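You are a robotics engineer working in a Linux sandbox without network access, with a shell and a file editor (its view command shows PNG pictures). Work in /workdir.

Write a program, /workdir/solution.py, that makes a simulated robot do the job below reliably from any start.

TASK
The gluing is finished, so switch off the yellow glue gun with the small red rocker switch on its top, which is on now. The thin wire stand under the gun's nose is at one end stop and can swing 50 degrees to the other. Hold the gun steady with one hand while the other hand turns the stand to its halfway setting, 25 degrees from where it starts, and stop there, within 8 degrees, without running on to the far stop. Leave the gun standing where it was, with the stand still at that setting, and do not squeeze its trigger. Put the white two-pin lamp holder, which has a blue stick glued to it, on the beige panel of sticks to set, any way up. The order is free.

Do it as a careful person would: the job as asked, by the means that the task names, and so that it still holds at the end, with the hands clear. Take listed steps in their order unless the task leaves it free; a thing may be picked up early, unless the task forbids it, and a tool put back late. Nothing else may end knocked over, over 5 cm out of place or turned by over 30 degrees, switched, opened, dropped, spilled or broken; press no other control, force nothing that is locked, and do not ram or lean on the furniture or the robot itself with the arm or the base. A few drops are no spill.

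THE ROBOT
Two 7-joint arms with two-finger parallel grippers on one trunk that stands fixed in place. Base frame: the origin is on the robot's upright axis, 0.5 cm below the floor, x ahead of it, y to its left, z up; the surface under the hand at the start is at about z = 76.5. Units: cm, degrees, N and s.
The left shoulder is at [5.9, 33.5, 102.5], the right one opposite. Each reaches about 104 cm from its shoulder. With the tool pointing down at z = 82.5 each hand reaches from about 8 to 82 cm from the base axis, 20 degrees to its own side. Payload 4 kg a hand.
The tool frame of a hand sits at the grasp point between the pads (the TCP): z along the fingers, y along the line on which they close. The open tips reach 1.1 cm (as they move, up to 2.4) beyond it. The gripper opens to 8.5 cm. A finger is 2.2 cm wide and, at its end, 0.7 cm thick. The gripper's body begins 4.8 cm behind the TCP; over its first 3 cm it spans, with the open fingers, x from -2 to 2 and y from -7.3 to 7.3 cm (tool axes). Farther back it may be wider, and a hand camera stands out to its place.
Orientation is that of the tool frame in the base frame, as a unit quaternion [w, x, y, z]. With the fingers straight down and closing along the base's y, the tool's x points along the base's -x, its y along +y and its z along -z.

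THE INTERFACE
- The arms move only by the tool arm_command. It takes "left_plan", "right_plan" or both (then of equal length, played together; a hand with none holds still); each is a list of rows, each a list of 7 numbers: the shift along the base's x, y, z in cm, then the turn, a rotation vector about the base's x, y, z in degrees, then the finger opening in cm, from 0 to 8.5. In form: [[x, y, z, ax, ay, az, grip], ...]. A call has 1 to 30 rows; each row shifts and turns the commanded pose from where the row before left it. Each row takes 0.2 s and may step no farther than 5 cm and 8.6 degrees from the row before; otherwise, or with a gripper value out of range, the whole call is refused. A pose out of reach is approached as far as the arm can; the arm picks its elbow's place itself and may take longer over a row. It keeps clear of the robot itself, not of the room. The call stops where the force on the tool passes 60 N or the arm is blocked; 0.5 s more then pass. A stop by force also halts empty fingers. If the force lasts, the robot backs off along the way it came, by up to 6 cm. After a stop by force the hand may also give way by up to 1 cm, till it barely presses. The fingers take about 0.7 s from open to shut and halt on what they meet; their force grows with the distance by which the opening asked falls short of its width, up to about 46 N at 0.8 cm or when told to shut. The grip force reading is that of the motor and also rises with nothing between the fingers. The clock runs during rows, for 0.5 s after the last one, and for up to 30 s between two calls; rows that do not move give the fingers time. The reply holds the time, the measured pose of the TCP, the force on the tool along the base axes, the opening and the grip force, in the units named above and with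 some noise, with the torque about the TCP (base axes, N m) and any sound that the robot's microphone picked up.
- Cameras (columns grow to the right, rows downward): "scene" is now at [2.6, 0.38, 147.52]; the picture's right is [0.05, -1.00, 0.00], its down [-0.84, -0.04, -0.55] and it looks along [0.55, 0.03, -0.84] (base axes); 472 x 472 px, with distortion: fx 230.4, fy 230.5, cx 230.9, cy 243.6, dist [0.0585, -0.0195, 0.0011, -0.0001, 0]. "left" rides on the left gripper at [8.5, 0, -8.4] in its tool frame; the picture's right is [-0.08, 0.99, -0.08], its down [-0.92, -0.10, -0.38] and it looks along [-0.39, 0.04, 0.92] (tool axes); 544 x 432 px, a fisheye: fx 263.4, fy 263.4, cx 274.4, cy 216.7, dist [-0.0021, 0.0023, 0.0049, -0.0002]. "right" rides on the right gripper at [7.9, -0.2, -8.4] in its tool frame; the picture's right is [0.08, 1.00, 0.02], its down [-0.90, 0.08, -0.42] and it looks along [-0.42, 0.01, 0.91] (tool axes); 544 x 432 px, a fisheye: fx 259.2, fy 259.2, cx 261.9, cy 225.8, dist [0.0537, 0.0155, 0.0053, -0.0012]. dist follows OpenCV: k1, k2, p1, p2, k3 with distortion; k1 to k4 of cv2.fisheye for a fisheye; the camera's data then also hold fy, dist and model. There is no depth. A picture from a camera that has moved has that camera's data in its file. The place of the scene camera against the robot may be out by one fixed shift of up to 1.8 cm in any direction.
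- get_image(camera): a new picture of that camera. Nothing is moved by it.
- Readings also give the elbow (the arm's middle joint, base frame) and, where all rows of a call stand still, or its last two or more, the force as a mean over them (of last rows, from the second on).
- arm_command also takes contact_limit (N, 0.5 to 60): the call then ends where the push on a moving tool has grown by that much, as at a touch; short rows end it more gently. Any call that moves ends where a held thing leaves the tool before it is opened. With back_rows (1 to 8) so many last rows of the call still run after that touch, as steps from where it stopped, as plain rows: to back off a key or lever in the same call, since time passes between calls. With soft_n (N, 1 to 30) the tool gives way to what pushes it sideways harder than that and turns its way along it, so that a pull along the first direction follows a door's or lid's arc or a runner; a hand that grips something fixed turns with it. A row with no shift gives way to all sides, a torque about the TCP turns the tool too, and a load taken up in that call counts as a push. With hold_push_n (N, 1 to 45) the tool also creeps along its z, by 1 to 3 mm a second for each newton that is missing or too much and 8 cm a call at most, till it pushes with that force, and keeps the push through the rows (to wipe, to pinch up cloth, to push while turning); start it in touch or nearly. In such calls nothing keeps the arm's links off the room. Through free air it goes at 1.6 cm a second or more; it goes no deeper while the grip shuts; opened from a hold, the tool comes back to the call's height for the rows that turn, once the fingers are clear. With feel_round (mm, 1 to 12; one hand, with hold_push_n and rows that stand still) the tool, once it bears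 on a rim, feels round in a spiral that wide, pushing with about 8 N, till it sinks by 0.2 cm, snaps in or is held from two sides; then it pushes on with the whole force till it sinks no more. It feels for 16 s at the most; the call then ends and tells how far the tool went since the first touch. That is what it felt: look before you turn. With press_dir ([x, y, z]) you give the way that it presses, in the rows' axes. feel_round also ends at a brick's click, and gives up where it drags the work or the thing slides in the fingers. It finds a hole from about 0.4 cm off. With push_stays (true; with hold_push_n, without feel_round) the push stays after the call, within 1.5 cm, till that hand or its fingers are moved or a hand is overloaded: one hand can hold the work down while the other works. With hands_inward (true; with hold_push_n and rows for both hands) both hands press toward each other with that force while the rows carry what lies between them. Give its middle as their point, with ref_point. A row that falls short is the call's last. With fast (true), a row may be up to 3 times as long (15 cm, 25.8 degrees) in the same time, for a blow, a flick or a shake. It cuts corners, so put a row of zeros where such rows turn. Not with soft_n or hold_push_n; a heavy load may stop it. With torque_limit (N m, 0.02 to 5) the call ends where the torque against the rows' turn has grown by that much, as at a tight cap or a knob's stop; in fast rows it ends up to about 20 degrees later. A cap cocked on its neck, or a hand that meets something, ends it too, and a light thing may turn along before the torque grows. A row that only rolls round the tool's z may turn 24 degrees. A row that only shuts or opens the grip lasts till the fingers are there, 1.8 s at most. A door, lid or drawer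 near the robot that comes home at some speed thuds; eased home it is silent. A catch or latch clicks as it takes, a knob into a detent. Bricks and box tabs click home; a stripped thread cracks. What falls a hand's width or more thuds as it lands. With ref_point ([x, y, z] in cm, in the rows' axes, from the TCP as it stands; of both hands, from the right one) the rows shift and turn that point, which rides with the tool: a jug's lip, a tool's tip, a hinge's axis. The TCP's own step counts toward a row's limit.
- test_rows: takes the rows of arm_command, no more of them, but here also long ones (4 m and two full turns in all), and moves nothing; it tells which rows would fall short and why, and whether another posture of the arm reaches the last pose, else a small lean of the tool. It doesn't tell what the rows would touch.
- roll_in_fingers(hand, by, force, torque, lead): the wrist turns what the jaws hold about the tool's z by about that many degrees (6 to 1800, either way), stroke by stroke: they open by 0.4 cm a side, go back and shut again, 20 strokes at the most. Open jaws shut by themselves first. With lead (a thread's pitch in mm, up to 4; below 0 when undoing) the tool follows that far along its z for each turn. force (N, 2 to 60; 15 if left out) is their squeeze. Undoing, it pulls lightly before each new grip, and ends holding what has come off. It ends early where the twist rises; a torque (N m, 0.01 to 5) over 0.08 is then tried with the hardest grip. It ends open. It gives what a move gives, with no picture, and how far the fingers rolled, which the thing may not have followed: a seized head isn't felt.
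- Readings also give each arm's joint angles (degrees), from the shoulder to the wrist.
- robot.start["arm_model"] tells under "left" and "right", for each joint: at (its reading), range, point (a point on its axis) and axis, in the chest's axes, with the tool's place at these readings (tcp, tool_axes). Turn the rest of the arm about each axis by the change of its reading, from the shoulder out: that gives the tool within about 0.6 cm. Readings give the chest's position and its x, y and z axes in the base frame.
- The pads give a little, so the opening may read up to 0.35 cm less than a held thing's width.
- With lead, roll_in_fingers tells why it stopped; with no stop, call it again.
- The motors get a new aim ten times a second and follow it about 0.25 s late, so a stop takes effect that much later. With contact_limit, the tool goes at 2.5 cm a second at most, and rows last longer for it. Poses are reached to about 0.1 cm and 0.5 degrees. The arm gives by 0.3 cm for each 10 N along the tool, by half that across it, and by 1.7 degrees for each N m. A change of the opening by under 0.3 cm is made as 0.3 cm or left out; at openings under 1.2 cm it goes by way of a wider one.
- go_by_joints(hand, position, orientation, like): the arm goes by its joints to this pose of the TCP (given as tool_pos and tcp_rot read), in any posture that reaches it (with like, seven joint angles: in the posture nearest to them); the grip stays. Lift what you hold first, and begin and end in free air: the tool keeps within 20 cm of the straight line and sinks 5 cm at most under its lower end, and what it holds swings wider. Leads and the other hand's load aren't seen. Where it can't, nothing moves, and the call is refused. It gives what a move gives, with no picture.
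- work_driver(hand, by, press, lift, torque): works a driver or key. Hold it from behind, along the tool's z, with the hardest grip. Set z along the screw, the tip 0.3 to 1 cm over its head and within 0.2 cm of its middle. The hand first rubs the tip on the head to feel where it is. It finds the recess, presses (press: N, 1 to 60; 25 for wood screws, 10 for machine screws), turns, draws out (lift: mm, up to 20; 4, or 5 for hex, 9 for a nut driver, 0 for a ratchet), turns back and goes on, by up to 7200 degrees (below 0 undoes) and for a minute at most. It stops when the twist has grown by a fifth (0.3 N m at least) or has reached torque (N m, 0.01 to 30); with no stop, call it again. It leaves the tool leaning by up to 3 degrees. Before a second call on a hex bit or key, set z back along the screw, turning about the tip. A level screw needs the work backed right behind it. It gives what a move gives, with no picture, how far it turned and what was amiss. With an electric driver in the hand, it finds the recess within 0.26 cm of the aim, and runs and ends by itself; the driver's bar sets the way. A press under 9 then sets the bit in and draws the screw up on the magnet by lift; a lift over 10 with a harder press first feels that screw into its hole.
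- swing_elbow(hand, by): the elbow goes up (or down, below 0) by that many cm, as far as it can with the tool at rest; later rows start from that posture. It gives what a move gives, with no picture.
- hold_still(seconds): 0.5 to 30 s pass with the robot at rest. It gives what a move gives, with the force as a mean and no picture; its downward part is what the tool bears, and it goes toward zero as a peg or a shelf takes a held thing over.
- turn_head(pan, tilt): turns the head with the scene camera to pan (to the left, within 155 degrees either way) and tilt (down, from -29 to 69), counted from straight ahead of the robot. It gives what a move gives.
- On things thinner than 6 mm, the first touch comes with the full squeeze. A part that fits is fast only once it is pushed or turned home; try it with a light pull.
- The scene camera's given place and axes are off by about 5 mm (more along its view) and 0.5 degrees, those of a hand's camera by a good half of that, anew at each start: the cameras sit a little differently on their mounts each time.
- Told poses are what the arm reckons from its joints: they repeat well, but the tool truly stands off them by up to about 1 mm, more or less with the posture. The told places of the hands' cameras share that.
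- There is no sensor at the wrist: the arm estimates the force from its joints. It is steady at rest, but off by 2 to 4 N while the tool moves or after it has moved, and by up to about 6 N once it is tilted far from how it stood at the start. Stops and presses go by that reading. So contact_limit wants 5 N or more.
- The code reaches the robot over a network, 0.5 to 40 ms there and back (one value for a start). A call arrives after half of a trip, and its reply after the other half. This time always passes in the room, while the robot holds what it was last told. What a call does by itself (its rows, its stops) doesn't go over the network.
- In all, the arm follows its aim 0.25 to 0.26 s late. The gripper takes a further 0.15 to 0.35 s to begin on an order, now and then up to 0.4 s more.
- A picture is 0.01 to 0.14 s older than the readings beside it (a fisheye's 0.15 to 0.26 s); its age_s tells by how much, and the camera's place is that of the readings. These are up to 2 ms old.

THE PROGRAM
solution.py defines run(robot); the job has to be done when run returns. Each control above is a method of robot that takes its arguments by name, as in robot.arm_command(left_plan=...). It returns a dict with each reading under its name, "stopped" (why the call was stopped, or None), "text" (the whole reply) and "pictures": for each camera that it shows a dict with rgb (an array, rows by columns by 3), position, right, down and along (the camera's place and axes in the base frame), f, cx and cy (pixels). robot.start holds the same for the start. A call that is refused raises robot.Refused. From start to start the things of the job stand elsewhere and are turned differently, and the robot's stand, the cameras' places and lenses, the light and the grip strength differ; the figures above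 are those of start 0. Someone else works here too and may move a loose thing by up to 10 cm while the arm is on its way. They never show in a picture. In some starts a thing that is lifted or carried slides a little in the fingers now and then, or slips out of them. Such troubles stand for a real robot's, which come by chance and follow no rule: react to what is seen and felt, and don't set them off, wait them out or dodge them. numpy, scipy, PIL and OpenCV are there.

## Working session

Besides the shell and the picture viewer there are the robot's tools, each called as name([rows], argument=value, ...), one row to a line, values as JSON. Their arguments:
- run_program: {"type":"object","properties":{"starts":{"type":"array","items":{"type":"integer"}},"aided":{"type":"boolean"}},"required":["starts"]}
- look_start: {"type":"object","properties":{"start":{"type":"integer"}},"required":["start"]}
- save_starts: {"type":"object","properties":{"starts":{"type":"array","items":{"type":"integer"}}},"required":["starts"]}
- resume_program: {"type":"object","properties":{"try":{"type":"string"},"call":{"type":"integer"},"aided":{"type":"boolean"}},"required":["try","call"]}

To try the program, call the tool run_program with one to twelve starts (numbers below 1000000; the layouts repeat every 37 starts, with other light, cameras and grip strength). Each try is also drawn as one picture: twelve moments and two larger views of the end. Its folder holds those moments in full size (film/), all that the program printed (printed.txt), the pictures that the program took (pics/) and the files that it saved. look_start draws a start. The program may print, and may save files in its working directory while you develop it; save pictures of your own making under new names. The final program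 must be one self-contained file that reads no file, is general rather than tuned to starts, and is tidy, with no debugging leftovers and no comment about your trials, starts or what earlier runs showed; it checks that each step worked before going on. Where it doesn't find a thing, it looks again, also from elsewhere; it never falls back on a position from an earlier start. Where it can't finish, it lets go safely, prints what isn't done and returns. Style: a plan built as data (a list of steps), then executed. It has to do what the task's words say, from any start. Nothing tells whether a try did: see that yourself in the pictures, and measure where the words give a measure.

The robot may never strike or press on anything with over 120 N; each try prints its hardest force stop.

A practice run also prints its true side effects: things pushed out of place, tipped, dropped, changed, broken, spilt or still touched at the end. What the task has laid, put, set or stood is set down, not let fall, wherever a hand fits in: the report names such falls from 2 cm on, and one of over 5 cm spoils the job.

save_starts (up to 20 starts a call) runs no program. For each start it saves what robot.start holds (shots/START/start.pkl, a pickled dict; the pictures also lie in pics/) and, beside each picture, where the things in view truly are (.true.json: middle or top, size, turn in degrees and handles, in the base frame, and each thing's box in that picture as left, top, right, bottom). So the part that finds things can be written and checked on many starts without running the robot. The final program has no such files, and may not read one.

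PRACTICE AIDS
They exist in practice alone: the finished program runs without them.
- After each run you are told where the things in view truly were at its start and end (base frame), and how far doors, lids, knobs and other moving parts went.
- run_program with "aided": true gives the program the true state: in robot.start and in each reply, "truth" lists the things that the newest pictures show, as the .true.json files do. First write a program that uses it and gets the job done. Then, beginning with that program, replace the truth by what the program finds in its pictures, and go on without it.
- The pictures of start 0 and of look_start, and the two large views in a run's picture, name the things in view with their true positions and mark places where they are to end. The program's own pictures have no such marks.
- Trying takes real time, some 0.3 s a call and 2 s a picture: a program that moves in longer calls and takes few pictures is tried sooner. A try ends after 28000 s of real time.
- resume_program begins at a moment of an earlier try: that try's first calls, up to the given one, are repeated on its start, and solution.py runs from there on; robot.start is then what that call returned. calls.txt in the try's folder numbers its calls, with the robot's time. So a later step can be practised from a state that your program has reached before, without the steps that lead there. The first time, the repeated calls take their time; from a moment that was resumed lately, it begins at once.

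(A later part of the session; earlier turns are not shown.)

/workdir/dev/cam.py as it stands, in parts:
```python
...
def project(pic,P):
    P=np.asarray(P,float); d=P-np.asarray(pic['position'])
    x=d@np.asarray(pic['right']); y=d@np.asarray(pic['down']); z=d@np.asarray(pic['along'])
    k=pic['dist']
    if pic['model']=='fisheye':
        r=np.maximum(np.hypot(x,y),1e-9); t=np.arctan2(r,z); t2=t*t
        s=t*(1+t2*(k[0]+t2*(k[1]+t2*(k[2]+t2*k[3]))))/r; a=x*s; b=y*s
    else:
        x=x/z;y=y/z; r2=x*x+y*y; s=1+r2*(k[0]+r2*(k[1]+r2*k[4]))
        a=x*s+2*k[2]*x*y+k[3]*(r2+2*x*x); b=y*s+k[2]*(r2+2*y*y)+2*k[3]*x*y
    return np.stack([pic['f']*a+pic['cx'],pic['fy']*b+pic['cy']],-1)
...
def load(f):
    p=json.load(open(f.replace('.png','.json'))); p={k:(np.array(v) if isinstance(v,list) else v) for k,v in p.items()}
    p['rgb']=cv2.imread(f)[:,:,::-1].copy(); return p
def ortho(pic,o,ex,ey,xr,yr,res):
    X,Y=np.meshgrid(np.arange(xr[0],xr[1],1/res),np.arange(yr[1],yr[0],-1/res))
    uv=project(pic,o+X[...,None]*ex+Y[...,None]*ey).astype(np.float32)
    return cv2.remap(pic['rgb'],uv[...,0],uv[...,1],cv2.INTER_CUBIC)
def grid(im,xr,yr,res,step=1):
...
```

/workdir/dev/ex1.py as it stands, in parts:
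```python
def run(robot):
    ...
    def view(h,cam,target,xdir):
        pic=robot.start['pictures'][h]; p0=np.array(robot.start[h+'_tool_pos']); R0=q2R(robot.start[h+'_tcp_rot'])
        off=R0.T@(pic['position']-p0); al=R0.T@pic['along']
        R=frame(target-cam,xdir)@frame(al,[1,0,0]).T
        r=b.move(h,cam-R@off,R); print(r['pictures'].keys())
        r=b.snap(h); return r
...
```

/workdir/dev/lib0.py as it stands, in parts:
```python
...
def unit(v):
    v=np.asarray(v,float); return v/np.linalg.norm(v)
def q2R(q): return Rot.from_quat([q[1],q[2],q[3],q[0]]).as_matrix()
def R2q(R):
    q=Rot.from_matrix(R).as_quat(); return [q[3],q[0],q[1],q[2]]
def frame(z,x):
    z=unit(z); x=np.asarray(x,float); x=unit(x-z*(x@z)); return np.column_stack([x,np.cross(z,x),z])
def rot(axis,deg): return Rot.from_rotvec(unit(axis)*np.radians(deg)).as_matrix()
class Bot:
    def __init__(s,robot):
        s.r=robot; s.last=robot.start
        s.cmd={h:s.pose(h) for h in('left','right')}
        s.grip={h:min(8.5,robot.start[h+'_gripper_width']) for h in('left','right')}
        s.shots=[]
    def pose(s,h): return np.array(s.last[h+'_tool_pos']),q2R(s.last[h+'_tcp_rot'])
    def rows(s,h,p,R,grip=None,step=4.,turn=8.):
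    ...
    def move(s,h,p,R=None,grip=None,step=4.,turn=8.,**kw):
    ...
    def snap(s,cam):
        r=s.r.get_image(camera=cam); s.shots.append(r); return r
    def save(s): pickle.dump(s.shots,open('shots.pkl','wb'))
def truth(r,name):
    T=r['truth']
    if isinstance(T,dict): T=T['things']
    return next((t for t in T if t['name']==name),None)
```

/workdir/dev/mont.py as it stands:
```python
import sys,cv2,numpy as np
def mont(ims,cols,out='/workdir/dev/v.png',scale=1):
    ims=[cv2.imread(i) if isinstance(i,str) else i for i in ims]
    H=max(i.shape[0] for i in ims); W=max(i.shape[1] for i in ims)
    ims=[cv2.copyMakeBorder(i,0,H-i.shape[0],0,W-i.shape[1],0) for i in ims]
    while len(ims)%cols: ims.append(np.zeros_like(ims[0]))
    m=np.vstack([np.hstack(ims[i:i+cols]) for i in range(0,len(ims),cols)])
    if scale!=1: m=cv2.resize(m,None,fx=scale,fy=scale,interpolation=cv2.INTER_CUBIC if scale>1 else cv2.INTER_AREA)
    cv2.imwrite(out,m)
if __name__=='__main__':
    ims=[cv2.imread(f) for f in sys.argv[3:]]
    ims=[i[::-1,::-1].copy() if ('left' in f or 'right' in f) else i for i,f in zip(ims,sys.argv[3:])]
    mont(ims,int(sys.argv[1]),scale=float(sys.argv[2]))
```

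View /workdir/dev/v.png

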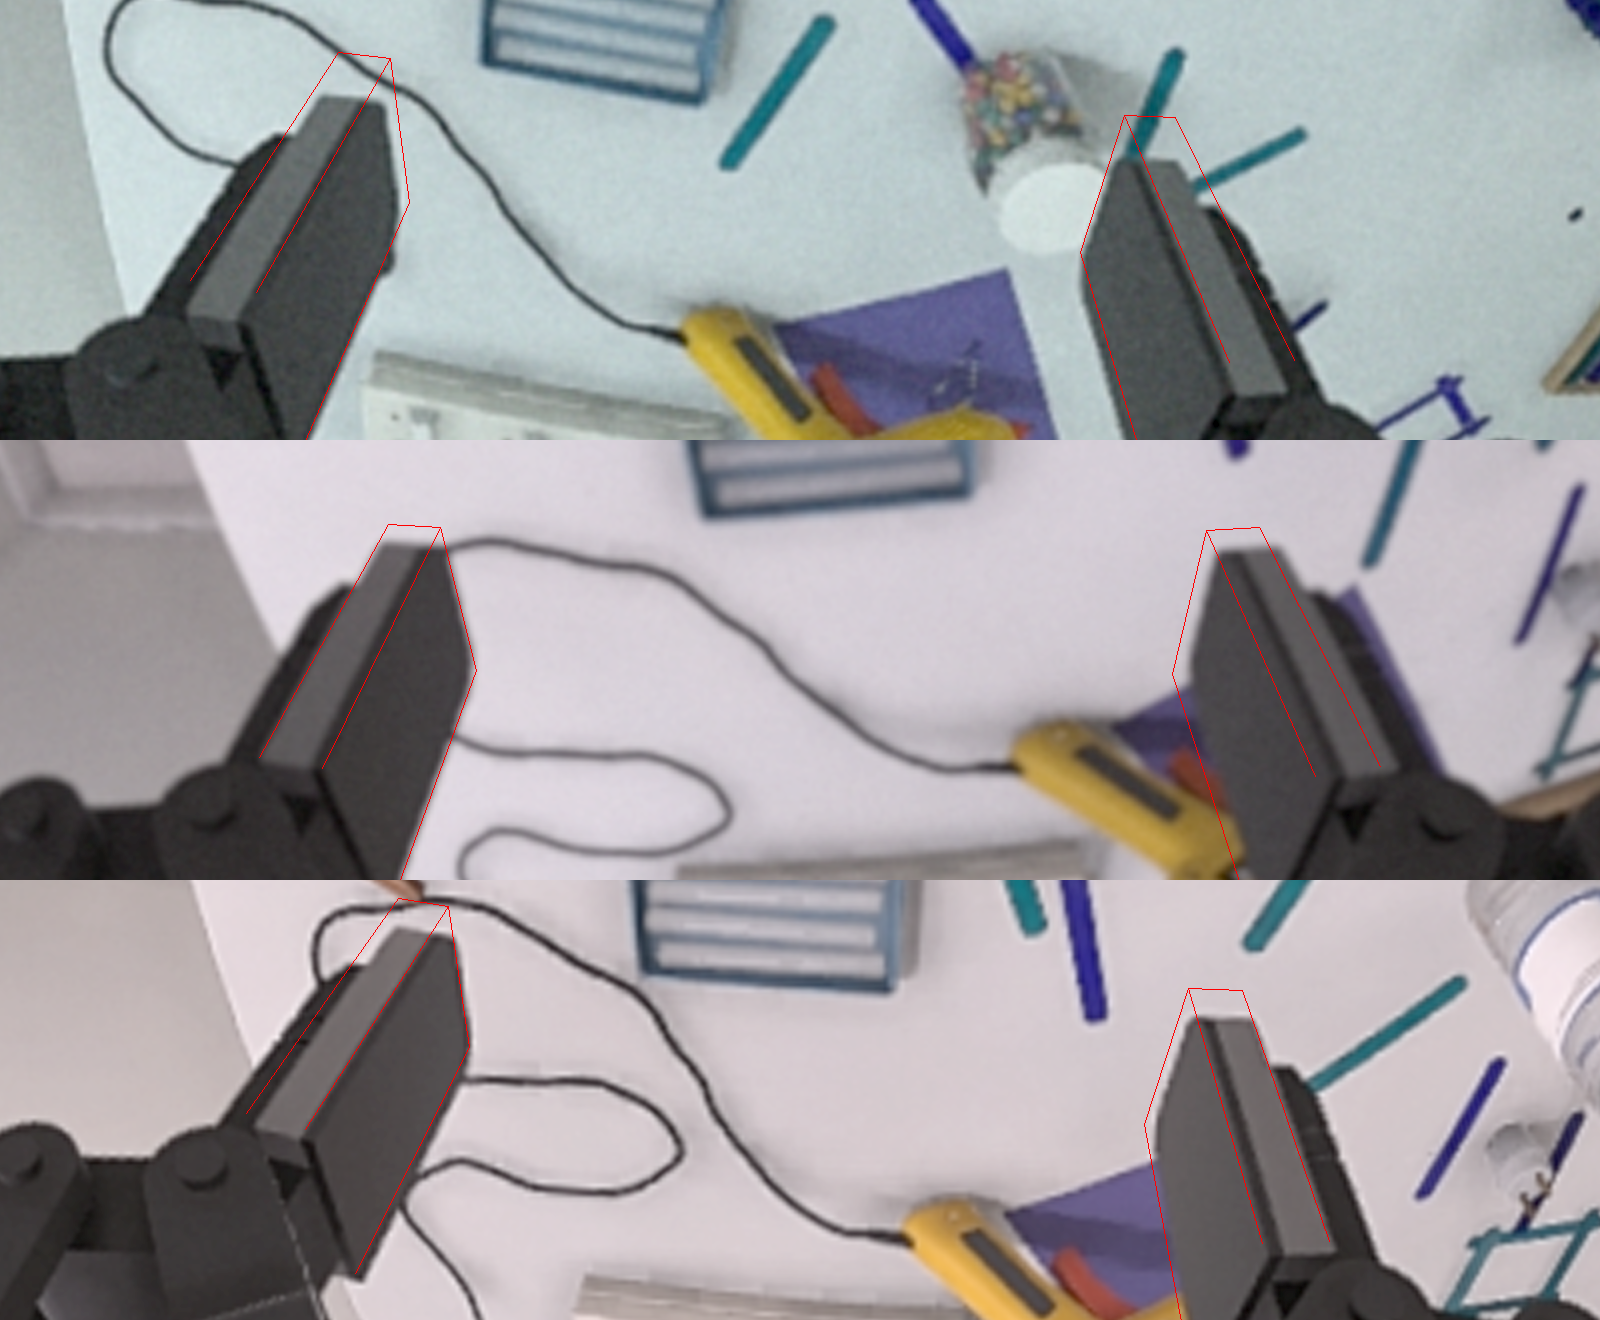

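```bash
cd /workdir/dev; cat > fing.py <<'E'
from cam import *
from mont import mont
from scipy.ndimage import map_coordinates, gaussian_filter
from scipy.optimize import least_squares
# segments: a, b (x, y from pad face, z), outward direction
def edges(o):
    return [((-1.1+o[0],0,-2.4),(-1.1+o[1],0,-0.6),(-1,0,0)),
       ((-0.6,0,1.1+o[2]),(0.6,0,1.1+o[3]),(0,0,1)),
       ((0.97+o[4],0.12,0.95+o[4]),(0.97+o[4],0.58,0.95+o[4]),(1,0,1)),
       ((1.1,0.72+o[5],0.1),(1.1,0.72+o[5],0.6),(0,1,0))]
NS=[10,10,8,5]
def pts(o,w):
    P=[];T=[];O=[]
    for sg in(-1,1):
        for (a,b,out),n in zip(edges(o),NS):
            a=(np.array(a)+[0,w/2,0])*[1,sg,1]; b=(np.array(b)+[0,w/2,0])*[1,sg,1]
            for t in np.linspace(0,1,n): P.append(a+(b-a)*t); T.append(unit(b-a)); O.append(np.array(out)*[1,sg,1])
    return map(np.array,(P,T,O))
def samp(im,uv): return map_coordinates(im,[uv[...,1],uv[...,0]],order=1,mode='nearest')
def local(pic,p,R):
    q=dict(pic); q['position']=R.T@(pic['position']-p)
    for k in('right','down','along'): q[k]=R.T@pic[k]
    return q
data=[]
o=np.zeros(6)
for s in range(40):
    d=pickle.load(open(f'../shots/{s}/start.pkl','rb'))
    for h in('left','right'):
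        pic=local(d['pictures'][h],np.array(d[h+'_tool_pos']),q2R(d[h+'_tcp_rot'])); w=d[h+'_gripper_width']
        P,T,O=pts(o,w); uv=project(pic,P); t=project(pic,P+T*.01)-uv; n=np.stack([-t[:,1],t[:,0]],1); n/=np.linalg.norm(n,axis=1)[:,None]
        n*=np.sign(((project(pic,P+O*.01)-uv)*n).sum(1))[:,None]
        g=gaussian_filter(pic['rgb'].astype(float).mean(2),.7)
        G=np.stack(np.meshgrid(*[np.arange(-.8,.81,.08)]*3),-1).reshape(-1,3)
        U=project(pic,P[None]-G[:,None])
        sc=np.clip(np.log((samp(g,U+2*n)+5)/(samp(g,U-2*n)+5)),0,1).mean(1)
        i=sc.argmax(); ds=np.arange(-4,4.01,.1)
        prof=samp(g,U[i][:,None]+ds[None,:,None]*n[:,None]); lo=prof[:,:8].mean(1); hi=prof[:,-8:].mean(1)
        e=4.05-np.clip((prof-lo[:,None])/np.maximum(hi-lo,1)[:,None],0,1).sum(1)*.1
        ok=hi>1.7*lo
        data.append((pic,w,U[i]+e[:,None]*n,n,ok,G[i],sc[i]))
def res1(o,c,D):
    pic,w,uv,n,ok=D[:5]; P,_,_=pts(o,w); return ((project(pic,P-c)-uv)*n).sum(1)[ok]
def fitall(o):
    out=[];C=[]
    P,_,_=pts(o,8.53)
    for D in data:
        pic,w,uv,n,ok=D[:5]
        f=lambda c:np.r_[((project(pic,P-c)-uv)*n).sum(1)[ok]/.4,c/.2]
        r=least_squares(f,D[5],loss='soft_l1'); C.append(r.x); out.append(r.fun)
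    return np.concatenate(out),np.array(C),out
r=least_squares(lambda o:fitall(o)[0],o,loss='soft_l1',diff_step=None,jac=lambda o:np.stack([(fitall(o+e*.01)[0]-fitall(o-e*.01)[0])/.02 for e in np.eye(6)],1),max_nfev=5)
print(np.round(r.x,3)); _,C,out=fitall(r.x)
print('mean',C.mean(0),'std',C.std(0),'max',abs(C).max(0),'norm',np.percentile(np.linalg.norm(C,axis=1),[0,25,50,75,100]))
print('rms px',np.percentile([np.sqrt(np.mean((x[:-3]*.4)**2)) for x in out],[0,50,90,100]),'score',np.percentile([D[6] for D in data],[0,50,100]),'ok',min(D[4].sum() for D in data), set(D[1] for D in data))
print(C[10:12]); print(np.corrcoef(C.T)); np.save('camcorr.npy',C)
E
time python3 fing.py
```

```text
[-0.012 -0.007 -0.007 -0.007 -0.021 -0.085]
mean [0.01086788 0.05119171 0.00345622] std [0.22911053 0.18381783 0.28501416] max [0.52753699 0.4804725  0.78687924] norm [0.08168757 0.26865821 0.34787354 0.49967252 0.92693361]
rms px [0.20325025 0.4210659  0.56197289 0.82597536] score [0.70706708 0.81853819 0.96700697] ok 51 {8.53, 8.51, 8.52, 8.5}
[[-0.10936646  0.1035498  -0.05338647]
 [ 0.24239678  0.11233844 -0.50383794]]
[[ 1.          0.12419527 -0.45434542]
 [ 0.12419527  1.         -0.03785988]
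 [-0.45434542 -0.03785988  1.        ]]
real	0m18.388s
user	0m16.283s
sys	0m0.375s
```

```bash
cd /workdir; cat > dev/ex2.py <<'E'
def run(robot):
    b=Bot(robot)
    g=truth(robot.start,'glue gun'); c=np.array(g['centre']); yaw=g['yaw']-0.8
    G=rot([0,0,1],yaw+180)@rot([1,0,0],-1.4); O=c-G@[6.45,0,-0.2]; up=np.array([0,0,1.])
    W=lambda *p:O+G@np.array(p,float)
    def show(cam='left'):
        r=b.snap(cam); r['pose']=b.pose(cam) if cam!='scene' else None; r['w']=b.last[cam+'_gripper_width'] if cam!='scene' else 0
        for n in('glue gun','wire stand','glue gun switch','lamp holder'):
            t=truth(r,n)
            if t: print('   ',n,t.get('pivot',t['centre']),t.get('axis',''),t.get('now',''),t.get('yaw',''),t.get('tilt',''),end=';')
        print()
    def aim(az,tilt): return rot(up,az)@np.array([np.sin(np.radians(tilt)),0,-np.cos(np.radians(tilt))])
    b.move('right',[50,-35,108],rot(up,80)@frame(-up,[-1,0,0]))
    b.move('left',[50,22,108],rot(up,90)@frame(-up,[-1,0,0]))
    b.move('left',[55,18,108],frame(aim(-20,20),[1,0,0])); show()
    Rv=G@frame(aim(75,45),[0,0,1])
    b.move('left',W(4,-14,16),Rv); show()
    b.move('left',W(6,-14,8),G@frame(aim(90,55),[0,0,1])); show()
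    b.move('left',W(-3,-12,8),G@frame(aim(60,50),[0,0,1])); show()
    # handle
    S=np.array([5.6,-33.4,102.5]); e=np.radians(52); grip=W(13.5,0,0.0)
    for lean in range(0,25):
        z=np.cos(np.radians(lean))*np.array([-np.cos(e),0,-np.sin(e)])+[0,np.sin(np.radians(lean)),0]
        R=G@frame(z,[np.sin(e),0,-np.cos(e)]); p=grip-R[:,2]*0.9
        if np.linalg.norm(p-R[:,2]*30.95-S)<72.3: break
    print('lean',lean)
    b.move('right',p-R[:,2]*8-G[:,1]*1.2,R); show('right')
    b.move('right',p,R,grip=6.5,step=2); show()
    b.move('right',p,R,grip=3.8); b.move('right',p,R,grip=0); show(); show('right'); show('scene'); pr,Rr=p,R
    # switch
    z=rot([np.cos(np.radians(30)),0,.5],35)@np.array([.5,0,-.866]); y=np.array([.866,0,.5]); x=np.cross(y,z)
    if x[2]<0: x=-x
    R=G@frame(z,x); nrm=G@np.array([-.5,0,.866])
    tgt=W(5.7,-0.2,8.17)-G@y*0.75
    p=tgt-R@[-0.8,0,2.42]
    b.move('left',p+nrm*6,R,grip=0); show()
    b.move('left',p+nrm*1.3,R); show()
    for hgt in (.7,.55,.4,.25,.1,0):
        r=b.move('left',p+nrm*hgt,R,contact_limit=12); print(r['text'][-200:] if hgt==0 else [k for k in r if 'sound' in k],r['right_contact_force']); show()
        if r['stopped']: break
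    b.move('left',p+nrm*5,R); show()
    # stand
    R=G@frame(aim(60,38),[0,0,1])
    tip=lambda X,Y,Z:W(X,Y,Z)-R@[0,0,2.42]
    b.move('left',tip(-3,-8,8),R); show()
    b.move('left',tip(-2.2,-3.8,-2.7),R,step=2); show(); show('scene')
    for X in(-1.4,-1,-.6,-.3,0):
        r=b.move('left',tip(X,-3.8,-2.7),R,step=.1); print(r['right_contact_force']); show()
    b.move('left',tip(-2.2,-3.8,-2.7),R,step=1); show()
    b.move('left',tip(-3,-10,6),R); show()
    b.move('right',pr,Rr,grip=6.5); show()
    b.move('right',pr-Rr[:,2]*8-G[:,1]*1.2,Rr); show()
    b.move('right',[50,-35,108],rot(up,80)@frame(-up,[-1,0,0]))
    # lamp holder
    l=truth(robot.start,'lamp holder'); L=np.array(l['centre']); sy=l['yaw']-166
    d=rot(up,sy)@[1,0,0]; side=np.cross(up,d)
    for q,t in(((-12,0,8),35),((-9,7,7),35),((-9,-6,7),35),((-3,0,8),20)):
        b.move('left',L+q,frame(aim(-15,t),[1,0,0]),grip=8.5); show()
    b.save()
E
cat dev/lib0.py dev/ex2.py > solution.py
```

```text
(no output)
```

run_program(starts=[2], aided=true)

```text
start 2: the program ran to its end; ended at 52 s after 69 calls; force stops 0; side effects: none; picture: runs/005_start2/film.png
truly, at the start (base frame, cm): glue gun middle [86.0, -8.1, 80.4], turned 87.0 degrees; wire stand middle [86.4, -1.5, 77.8], turned to 0.0 degrees (shut 0.0, open 50.0); lamp holder middle [78.2, 15.4, 79.3], turned 164.0 degrees; stick panel middle [48.2, -12.9, 76.8], turned 157.0 degrees; lid middle [46.4, -34.6, 97.6], turned 12.0 degrees; stick lamp shade middle [44.0, 27.7, 81.0], turned -26.0 degrees; water bottle middle [46.4, -34.6, 87.2], turned 12.0 degrees; popsicle stick middle [54.0, 1.4, 76.7], turned -146.0 degrees; popsicle stick middle [62.6, -13.0, 76.7], turned 62.0 degrees; popsicle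 stick middle [65.2, -3.5, 76.7], turned 146.0 degrees; hot glue stick middle [63.8, -28.1, 77.5], turned -86.0 degrees; hot glue stick middle [65.5, -28.1, 77.5], turned -84.0 degrees; refill tray middle [66.4, -28.0, 77.4], turned -85.0 degrees; hot glue stick middle [67.3, -28.1, 77.5], turned -86.0 degrees; popsicle stick middle [69.1, -18.0, 76.7], turned -14.0 degrees; hot glue stick middle [68.9, -27.6, 77.5], turned -84.0 degrees
truly, at the end (base frame, cm): glue gun switch middle [85.9, -7.4, 88.8], turned to -10.0 degrees (shut -10.0, open 10.0); glue gun middle [85.9, -8.2, 80.4], turned 86.0 degrees; wire stand middle [86.3, -1.6, 77.8], turned to -0.0 degrees (shut 0.0, open 50.0); lamp holder middle [78.2, 15.4, 79.3], turned 164.0 degrees; stick panel middle [48.2, -12.9, 76.8], turned 157.0 degrees; square-ended popsicle stick middle [78.8, 17.0, 79.4], turned -2.0 degrees; lid middle [46.4, -34.6, 97.6], turned 12.0 degrees; popsicle stick middle [76.6, 11.0, 76.7], turned 175.0 degrees; square stick frame middle [89.3, 25.9, 76.8], turned -52.0 degrees; water bottle middle [46.4, -34.6, 87.2], turned 12.0 degrees; popsicle stick middle [65.2, -3.5, 76.7], turned 146.0 degrees; drip card middle [89.5, -1.7, 76.7], its own corners [[76.7, -1.8, 76.6], [85.3, -13.8, 76.7], [102.4, -1.6, 76.6], [93.7, 10.4, 76.6]], 100% lying open; glue gun trigger middle [85.8, -8.8, 81.9], turned to -0.0 degrees (shut 0.0, open 20.0); popsicle stick middle [54.0, 1.4, 76.7], turned -146.0 degrees; hard glue drip middle [101.2, 11.4, 76.8], turned -85.0 degrees; hot glue stick middle [63.8, -28.1, 77.5], turned -86.0 degrees
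truly, parts that move: wire stand turns from 0 (shut) to 50 (open) degrees: 0 at the start, 0 to 0 on the way, -0 at the end; beige peg jaw turns from 0 (shut) to 19 (open) degrees: -0 at the start, -0 to -0 on the way, -0 at the end; glue gun switch turns from -10 (shut) to 10 (open) degrees: 10 at the start, -10 to 10 on the way, -10 at the end; glue gun trigger turns from 0 (shut) to 20 (open) degrees: -0 at the start, -0 to -0 on the way, -0 at the end; first table socket switch turns from -10 (shut) to 10 (open) degrees: -10 at the start, -10 to -10 on the way, -10 at the end; second table socket switch turns from -10 (shut) to 10 (open) degrees: -10 at the start, -10 to -10 on the way, -10 at the end
88.78] err [-0.    0.14 -0.05] 0.31 F [-0.3, 1.5, -0.4] w 0.0 J [0.8, 54.4, -38.4, 74.1, 45.1, 26.6, -17.3]
    glue gun [85.9, -8.2, 80.4]   86.0 30;    wire stand [86.3, -1.8, 80.6] [-1.0, 0.07, 0.0] -0.0  ;    glue gun switch [85.9, -7.4, 88.8] [1.0, -0.07, 0.0] -10.0  ;    lamp holder [78.2, 15.4, 79.3]   164.0 180;
right [ 85.32 -15.66  81.3 ] err [-32.8  -11.94  23.12] 39.36 F [0.9, 0.9, 2.1] w 6.52 J [-29.6, 70.1, -123.0, 82.6, 72.8, 117.3, 175.4]
    glue gun [85.9, -8.2, 80.4]   86.0 30;    wire stand [86.3, -1.8, 80.6] [-1.0, 0.07, 0.0] -0.0  ;    glue gun switch [85.9, -7.4, 88.8] [1.0, -0.07, 0.0] -10.0  ;    lamp holder [78.2, 15.4, 79.3]   164.0 180;
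right [ 82.16 -20.26  87.51] err [-29.    -7.03  16.41] 38.81 F [-0.9, 0.8, 1.7] w 6.52 J [-28.8, 71.5, -124.0, 82.6, 74.6, 117.6, 175.4]
    glue gun [85.9, -8.2, 80.4]   86.0 30;    wire stand [86.3, -1.8, 80.6] [-1.0, 0.07, 0.0] -0.0  ;    glue gun switch [85.9, -7.4, 88.8] [1.0, -0.07, 0.0] -10.0  ;    lamp holder [78.2, 15.4, 79.3]   164.0 180;
right [ 50 -35 108] err [ 3.03  7.69 -4.08] 21.98 F [-0.7, 0.5, 1.7] w 6.52 J [-28.9, 71.5, -124.0, 82.9, 74.5, 117.6, 175.1]
left [66.2 15.4 87.3] err [0.   0.16 0.  ] 0.31 F [-1.7, 1.8, -0.6] w 8.48 J [11.5, 36.1, -7.0, 103.8, 41.5, 6.7, -59.0]
    glue gun [85.9, -8.2, 80.4]   86.0 30;    wire stand [86.3, -1.8, 80.6] [-1.0, 0.07, 0.0] -0.0  ;    glue gun switch [85.9, -7.4, 88.8] [1.0, -0.07, 0.0] -10.0  ;    lamp holder [78.2, 15.4, 79.3]   164.0 180;
left [69.2 22.4 86.3] err [ 0.02  0.03 -0.07] 0.38 F [-2.5, 1.5, -1.4] w 8.48 J [-4.2, 39.9, -17.2, 100.7, 42.7, 7.9, -49.4]
    glue gun [85.9, -8.2, 80.4]   86.0 30;    wire stand [86.3, -1.8, 80.6] [-1.0, 0.07, 0.0] -0.0  ;    glue gun switch [85.9, -7.4, 88.8] [1.0, -0.07, 0.0] -10.0  ;    lamp holder [78.2, 15.4, 79.3]   164.0 180;
left [69.2  9.4 86.3] err [-0.01  0.28 -0.1 ] 0.19 F [-1.2, 2.4, -1.1] w 8.48 J [18.5, 41.6, -5.4, 94.3, 37.8, 11.8, -59.5]
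    glue gun [85.9, -8.2, 80.4]   86.0 30;    wire stand [86.3, -1.8, 80.6] [-1.0, 0.07, 0.0] -0.0  ;    glue gun switch [85.9, -7.4, 88.8] [1.0, -0.07, 0.0] -10.0  ;    lamp holder [78.2, 15.4, 79.3]   164.0 180;
left [75.2 15.4 87.3] err [ 0.01  0.16 -0.01] 0.31 F [-3.0, 0.4, 0.9] w 8.48 J [2.2, 52.7, -25.8, 64.5, 27.8, 47.7, -31.5]
    glue gun [85.9, -8.2, 80.4]   86.0 30;    wire stand [86.3, -1.8, 80.6] [-1.0, 0.07, 0.0] -0.0  ;    glue gun switch [85.9, -7.4, 88.8] [1.0, -0.07, 0.0] -10.0  ;    lamp holder [78.2, 15.4, 79.3]   164.0 180;
```

```bash
cd /workdir; sed -e 's/lamp holder.*//' -e 's/glue gun switch/sw/; s/wire stand/st/; s/glue gun/g/; s/  */ /g' runs/005_start2/printed.txt | sed -n '1,3p;11,13p;21,58p' | cut -c1-170; python3 dev/mont.py 3 0.9 $(ls runs/005_start2/pics/*left.png | grep -v 000_ | sed -n '1p;2p;3p;8p;17p;22p')
```

```text
right [ 50 -35 108] err [-2.1 5.16 0.41] 22.78 F [1.6, 0.3, 0.6] w 8.53 J [-34.1, 59.8, -117.1, 81.0, 60.6, 117.4, 175.5]
left [ 50 22 108] err [-0.05 0.08 -0.07] 0.41 F [-0.3, -0.8, 0.0] w 8.53 J [5.2, 20.1, -12.5, 76.2, 4.0, 84.1, 72.3]
left [ 55 18 108] err [-0.05 0.13 -0.05] 0.31 F [-1.2, 0.7, 1.3] w 8.53 J [16.9, 13.3, 1.4, 88.4, -2.3, 58.1, -16.0]
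lean 13
right [ 82.16 -20.26 87.51] err [-33.28 -9.12 20.1 ] 44.28 F [1.3, 0.7, 0.6] w 8.53 J [-33.1, 61.8, -118.2, 81.2, 63.0, 117.4, 175.2]
 g [86.0, -8.1, 80.4] 87.0 30; st [86.4, -1.7, 80.6] [-1.0, 0.07, 0.02] 0.0 ; sw [86.2, -7.3, 88.8] [1.0, -0.07, -0.02] 10.0 ; 
left [85.82 -2.46 95.72] err [0.12 0.26 0.1 ] 0.18 F [-2.5, 2.8, 0.1] w 0.0 J [6.9, 64.5, -42.8, 40.4, 30.9, 40.8, -35.9]
 g [86.0, -8.1, 80.4] 87.0 30; st [86.4, -1.7, 80.6] [-1.0, 0.07, 0.02] 0.0 ; 
left [85.56 -4.79 91.65] err [0.04 0.14 0.02] 0.15 F [-2.1, 2.2, -1.7] w 0.0 J [9.2, 67.0, -40.2, 41.9, 31.6, 36.1, -38.3]
 g [86.0, -8.1, 80.4] 87.0 30; st [86.4, -1.7, 80.6] [-1.0, 0.07, 0.02] 0.0 ; 
left [85.53 -5.09 91.13] err [ 0.02 0.11 -0.07] 0.02 F [-1.7, 2.6, 0.5] w 0.0 J [9.6, 67.5, -39.9, 41.9, 31.6, 35.6, -38.5]
[] [0.5, 0.6, 0.9]
 g [85.9, -8.1, 80.4] 86.0 30; st [86.4, -1.7, 80.6] [-1.0, 0.07, 0.02] 0.0 ; 
left [85.52 -5.17 91.01] err [0.02 0.18 0.05] 0.18 F [-2.1, 2.6, 1.6] w 0.0 J [9.7, 67.4, -39.7, 42.1, 31.7, 35.4, -38.7]
[] [0.4, 0.7, 1.0]
 g [85.9, -8.1, 80.4] 87.0 30; st [86.4, -1.7, 80.6] [-1.0, 0.07, 0.02] 0.0 ; 
left [85.51 -5.24 90.88] err [ 0.01 0.18 -0.05] 0.15 F [-1.5, 2.1, 3.3] w 0.0 J [9.7, 67.6, -39.7, 42.0, 31.7, 35.4, -38.7]
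[] [0.3, 0.6, 1.0]
 g [85.9, -8.1, 80.4] 87.0 30; st [86.4, -1.8, 80.7] [-1.0, 0.07, 0.02] 0.0 ; 
left [85.5 -5.32 90.75] err [0.01 0.22 0.04] 0.18 F [-0.9, 2.8, 3.4] w 0.0 J [9.8, 67.6, -39.6, 42.2, 31.7, 35.1, -38.8]
[] [0.4, 0.7, 1.0]
 g [85.9, -8.1, 80.4] 87.0 30; st [86.4, -1.8, 80.7] [-1.0, 0.07, 0.02] 0.0 ; sw [86.2, -7.4, 88.8] [1.0, -0.07, -0.02] -10.0 ; 
left [85.5 -5.39 90.62] err [0.02 0.26 0.14] 0.18 F [-0.9, 3.0, 4.5] w 0.0 J [9.8, 67.6, -39.6, 42.1, 31.7, 35.1, -38.8]
[] [0.4, 0.7, 1.0]
 g [85.9, -8.2, 80.4] 87.0 30; st [86.4, -1.8, 80.6] [-1.0, 0.07, 0.02] 0.0 ; sw [86.2, -7.5, 88.8] [1.0, -0.07, -0.02] -10.0 ; 
left [85.49 -5.44 90.53] err [0. 0.31 0.22] 0.26 F [-0.9, 3.7, 5.4] w 0.0 J [9.8, 67.5, -39.5, 42.5, 31.7, 34.7, -39.0]
oints allow a turn about the tool's z of: [220.0, -170.0]
chest position: [0.01, 0.01, 102.47]
chest axes: [[1.0, 0.0, 0.0001], [0.0, 1.0, -0.0001], [-0.0001, 0.0001, 1.0]]
head pan, tilt: [6.2, 41.0] [0.4, 0.7, 1.0]
 g [85.9, -8.2, 80.4] 86.0 30; st [86.4, -1.8, 80.6] [-1.0, 0.07, 0.02] -0.0 ; sw [86.2, -7.5, 88.8] [1.0, -0.07, -0.02] -10.0 ; 
left [85.76 -2.95 94.86] err [ 0.01 0.21 -0.01] 0.12 F [-2.1, 1.7, 0.1] w 0.0 J [7.5, 64.8, -41.3, 41.2, 29.9, 39.4, -36.1]
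 g [85.9, -8.2, 80.4] 86.0 30; st [86.3, -1.8, 80.6] [-1.0, 0.07, 0.0] -0.0 ; 
left [77.65 2.67 90.73] err [-0.05 0.21 -0.08] 0.41 F [-0.5, 1.2, 0.6] w 0.0 J [0.0, 56.2, -42.4, 67.9, 44.9, 32.2, -13.7]
 g [85.9, -8.2, 80.4] 86.0 30; st [86.3, -1.8, 80.6] [-1.0, 0.07, 0.0] -0.0 ; sw [85.9, -7.4, 88.8] [1.0, -0.07, 0.0] -10.0 ; 
left [81.53 1.61 79.93] err [0.1 0.19 0.08] 0.38 F [-1.3, 2.4, 1.2] w 0.0 J [3.8, 68.5, -38.0, 59.4, 46.4, 26.8, -11.5]
 g [85.9, -8.2, 80.4] 86.0 30; st [86.3, -1.8, 80.6] [-1.0, 0.07, 0.0] -0.0 ; sw [85.9, -7.4, 88.8] [1.0, -0.07, 0.0] -10.0 ; 
 g [85.9, -8.2, 80.4] 86.0 30; st [86.3, -1.8, 80.6] [-1.0, 0.07, 0.0] -0.0 ; sw [85.9, -7.4, 88.8] [1.0, -0.07, 0.0] -10.0 ; 
left [81.48 0.81 79.93] err [ 0.02 0.17 -0.01] 0.31 F [-1.3, 0.6, -0.4] w 0.0 J [4.8, 68.6, -37.5, 58.9, 46.4, 26.9, -12.1]
[0.4, 0.7, 0.8]
 g [85.9, -8.2, 80.4] 86.0 30; st [86.3, -1.8, 80.6] [-1.0, 0.07, 0.0] -0.0 ; sw [85.9, -7.4, 88.8] [1.0, -0.07, 0.0] -10.0 ; 
left [81.45 0.42 79.93] err [-0. 0.18 0.02] 0.31 F [-2.5, 0.7, -0.6] w 0.0 J [5.2, 68.6, -37.4, 58.5, 46.3, 27.1, -12.3]
[0.4, 0.8, 0.7]
 g [85.9, -8.2, 80.4] 86.0 30; st [86.3, -1.8, 80.6] [-1.0, 0.07, 0.0] -0.0 ; sw [85.9, -7.4, 88.8] [1.0, -0.07, 0.0] -10.0 ; 
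```

View /workdir/dev/v.png

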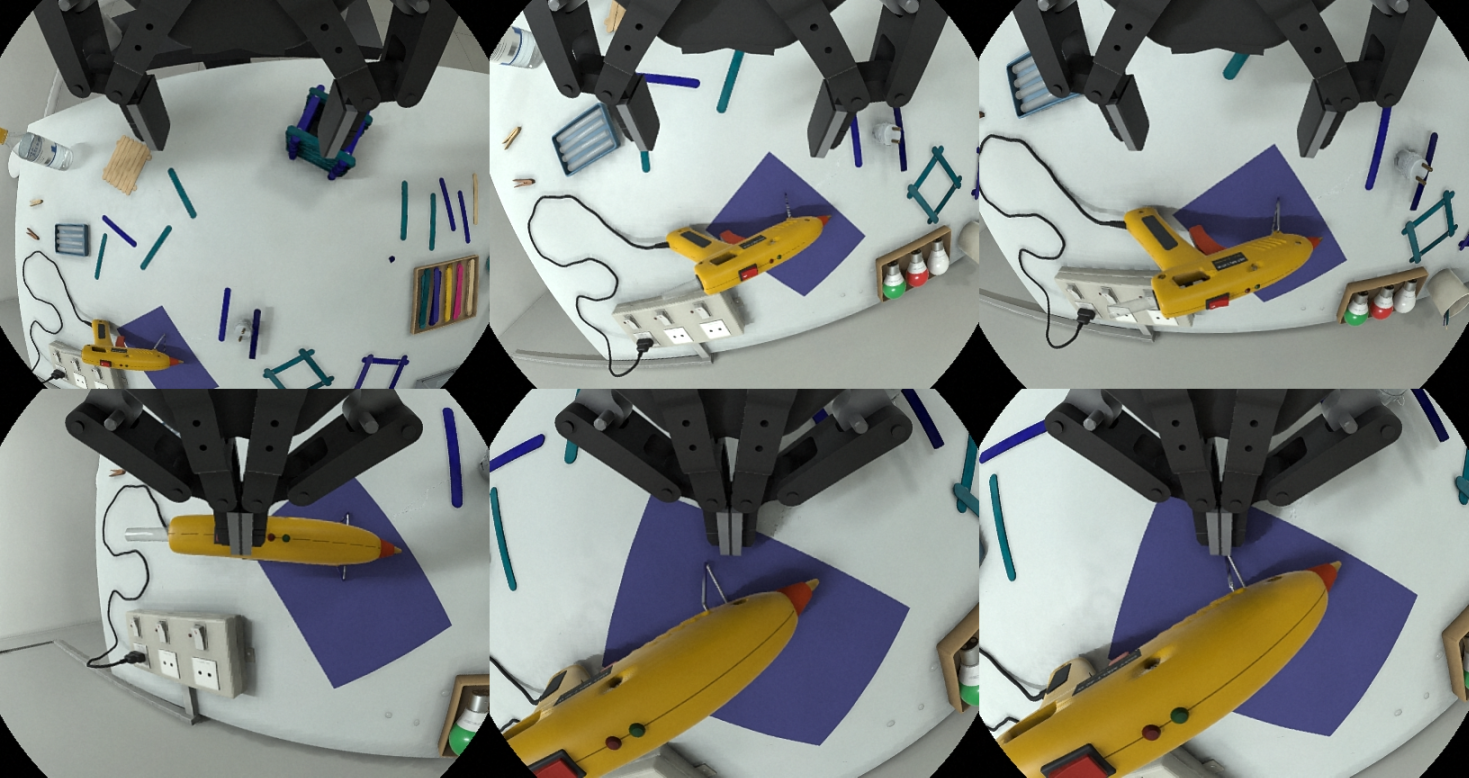

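```bash
cd /workdir/dev; cat > geo.py <<'E'
from cam import *
from mont import mont
C=np.load('camcorr.npy')
def gunframe(c,yaw):
    G=rot([0,0,1],yaw+180)@rot([1,0,0],-1.4); return np.array(c)-G@[6.45,0,-0.2],G
def getpics(run,s,O,G):
    S=pickle.load(open(f'../runs/{run}/shots.pkl','rb')); d=pickle.load(open(f'../shots/{s}/start.pkl','rb')); out=[]
    for r in S:
        (h,pic),=r['pictures'].items(); pic=dict(pic)
        if h!='scene':
            p0=d['pictures'][h]; A0=np.array([p0[k] for k in('right','down','along')]); A=np.array([pic[k] for k in('right','down','along')])
            pic['position']=pic['position']+A.T@A0@q2R(d[h+'_tcp_rot'])@C[2*s+(h=='right')]
        pic['position']=G.T@(pic['position']-O)
        for k in('right','down','along'): pic[k]=G.T@pic[k]
        out.append(pic)
    return out
P5=getpics('004_start5',5,*gunframe([80.6,-10.5,80.6],77.3))
P2=getpics('005_start2',2,*gunframe([86.0,-8.1,80.4],86.0))
if __name__=='__main__':
    ex,ey,ez=np.eye(3)
    ims=[]
    for p in (P5[4],P5[9],P2[3],P2[16]):
        print(p['position'])
        ims.append(grid(cv2.convertScaleAbs(ortho(p,np.zeros(3),ey,unit([.085,0,1]),(-5,5),(-5,1),45),alpha=1.4),(-5,5),(-5,1),45))
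    for p in (P5[3],P5[7],P2[2],P2[10],P2[19]):
        ims.append(grid(cv2.convertScaleAbs(ortho(p,np.array([0,0,-3.95]),ey,-ex,(-5,5),(-3,3),45),alpha=1.4),(-5,5),(-3,3),45))
    mont(ims,3)
E
python3 geo.py; grep -n -i "allow" -B8 -A3 ../runs/005_start2/printed.txt | head -0
```

```text
[ 20.73213535 -12.58904866  19.92812783]
[-16.13943522 -21.9854264   12.43085442]
[ -4.49965738 -13.19108063  20.25325603]
[-3.13206484  0.52462914 20.41420843]
```

View /workdir/dev/v.png

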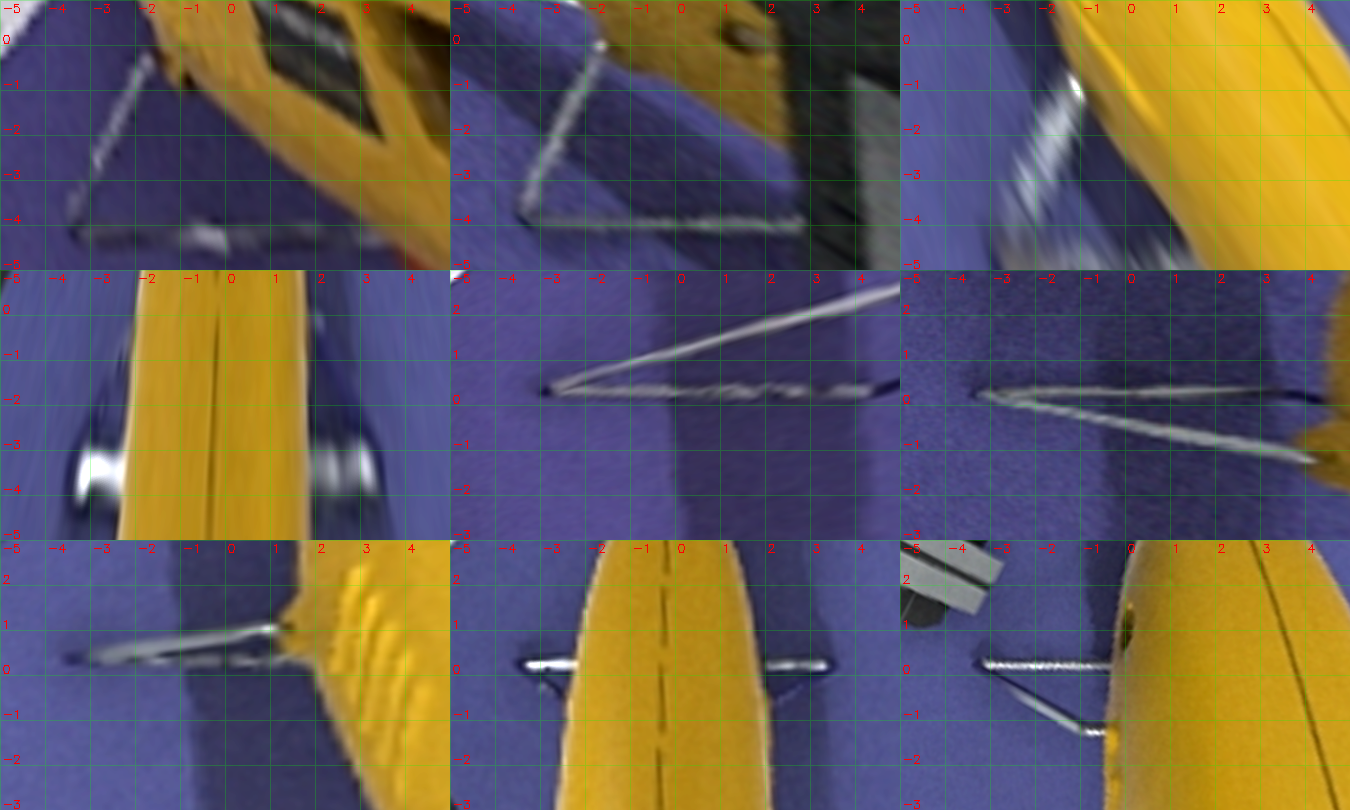

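```bash
cd /workdir
cat > dev/ex3.py <<'E'
def run(robot):
    b=Bot(robot)
    g=truth(robot.start,'glue gun'); c=np.array(g['centre']); yaw=g['yaw']-0.8
    G=rot([0,0,1],yaw+180)@rot([1,0,0],-1.4); O=c-G@[6.45,0,-0.2]; up=np.array([0,0,1.])
    W=lambda *p:O+G@np.array(p,float)
    def show(cam='left',names=('glue gun','wire stand','glue gun switch')):
        r=b.snap(cam); r['pose']=b.pose(cam) if cam!='scene' else None; r['w']=b.last[cam+'_gripper_width'] if cam!='scene' else 0
        for n in names:
            t=truth(r,n)
            if t: print('   ',n[-5:],t.get('pivot',t['centre']),t.get('axis',''),t.get('now',''),t.get('yaw',''),t.get('tilt',''),end=';')
        print()
    def aim(az,tilt): return rot(up,az)@np.array([np.sin(np.radians(tilt)),0,-np.cos(np.radians(tilt))])
    def joints(h,p,R,like):
        b.last=robot.go_by_joints(hand=h,position=list(map(float,p)),orientation=list(map(float,R2q(R))),like=like); b.cmd[h]=b.pose(h); print(b.last[h+'_joint angles'],b.last['t'])
    for h in('left','right'): b.move(h,[*b.cmd[h][0][:2],114])
    RR=frame(aim(30,20),[0,-1,0])
    joints('right',[58,-36,112],RR,[0,20,0,80,0,60,-90])
    joints('left',[55,28,112],frame(aim(-20,25),[1,0,0]),[0,20,0,80,0,60,0])
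    show('scene'); show('right'); show()
    b.move('left',W(4,-14,16),G@frame(aim(75,55),[0,0,1])); show()
    b.move('left',W(8,-12,4),G@frame(aim(90,70),[0,0,1])); show()
    b.move('left',W(-4,-10,7),G@frame(aim(60,55),[0,0,1])); show()
    S=np.array([5.6,-33.4,102.5]); e=np.radians(52); grip=W(13.5,0,0.0)
    for lean in range(0,25):
        z=np.cos(np.radians(lean))*np.array([-np.cos(e),0,-np.sin(e)])+[0,np.sin(np.radians(lean)),0]
        R=G@frame(z,[np.sin(e),0,-np.cos(e)]); p=grip-R[:,2]*0.7
        if np.linalg.norm(p-R[:,2]*30.95-S)<72.3: break
    print('lean',lean)
    b.move('right',p-R[:,2]*14,R); show('right')
    b.move('right',p-R[:,2]*6,R,grip=6.5); show('right')
    b.move('right',p,R,grip=6.5,step=2); show()
    b.move('right',p,R,grip=3.8); b.move('right',p,R,grip=0); show(); show('right'); show('scene'); pr,Rr=p,R
    z=rot([np.cos(np.radians(30)),0,.5],35)@np.array([.5,0,-.866]); y=np.array([.866,0,.5]); x=np.cross(y,z)
    if x[2]<0: x=-x
    R=G@frame(z,x); nrm=G@np.array([-.5,0,.866])
    tgt=W(5.7,-0.2,8.17)-G@y*0.75
    p=tgt-R@[-0.8,0,2.42]
    b.move('left',p+nrm*6,R,grip=0); show()
    b.move('left',p+nrm*1.3,R)
    for hgt in (.85,.7,.55,.4,.25,.1):
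        r=b.move('left',p+nrm*hgt,R,contact_limit=12); print([l for l in r['text'].split('\n') if not l.startswith(('left_','right_','chest','head'))],r['right_contact_force']); show('scene')
        if r['stopped']: break
    b.move('left',p+nrm*5,R); show()
    b.move('left',W(4,-12,5),G@frame(aim(80,65),[0,0,1])); show()
    R=G@frame(aim(60,38),[0,0,1])
    tip=lambda X,Y,Z:W(X,Y,Z)-R@[0,0,2.42]
    b.move('left',tip(-3,-8,4),R); show()
    b.move('left',tip(-2.2,-2.5,-2.9),R,step=2); show(); show('scene')
    for X in(-1.3,-1,-.7,-.4,-.1,.2):
        r=b.move('left',tip(X,-2.5,-2.9),R,step=.1); print(r['right_contact_force']); show()
    b.move('left',tip(-2.2,-2.5,-2.9),R,step=1); show()
    b.move('left',tip(-4,-10,6),R); show()
    b.move('right',pr,Rr,grip=6.5); show()
    b.move('right',pr-Rr[:,2]*12,Rr); show()
    b.move('right',[58,-36,112],RR)
    robot.hold_still(seconds=30); show()
    l=truth(robot.start,'lamp holder'); L=np.array(l['centre']); sy=l['yaw']-166
    d=rot(up,sy)@[1,0,0]; side=np.cross(up,d); N=('lamp holder','square-ended popsicle stick')
    ax=L-rot(up,l['yaw']-180)@[0,.5,0]; ax[2]=l['foot_top_z'][0]
    R=frame(rot(side,-10)@-up,-side)
    p=ax+up*2.5-R[:,2]*.9-side*.3
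    b.move('left',p+up*10,R,grip=6.5); show('left',N)
    b.move('left',p,R,step=2); show('left',N)
    b.move('left',p,R,grip=4); b.move('left',p,R,grip=0); show('left',N)
    b.move('left',p+up*3,R,step=1); show('left',N)
    P=np.array(truth(robot.start,'stick panel')['centre']); q=np.array([P[0],P[1],p[2]])
    b.move('left',q+up*3,R,step=2); show('left',N); show('scene',N); show('right',N)
    b.move('left',q,R,step=.3,contact_limit=6); show('left',N)
    b.move('left',b.cmd['left'][0],grip=6); show('left',N)
    b.move('left',b.cmd['left'][0]+up*12); show('left',N)
    b.save()
E
cat dev/lib0.py dev/ex3.py > solution.py
```

```text
(no output)
```

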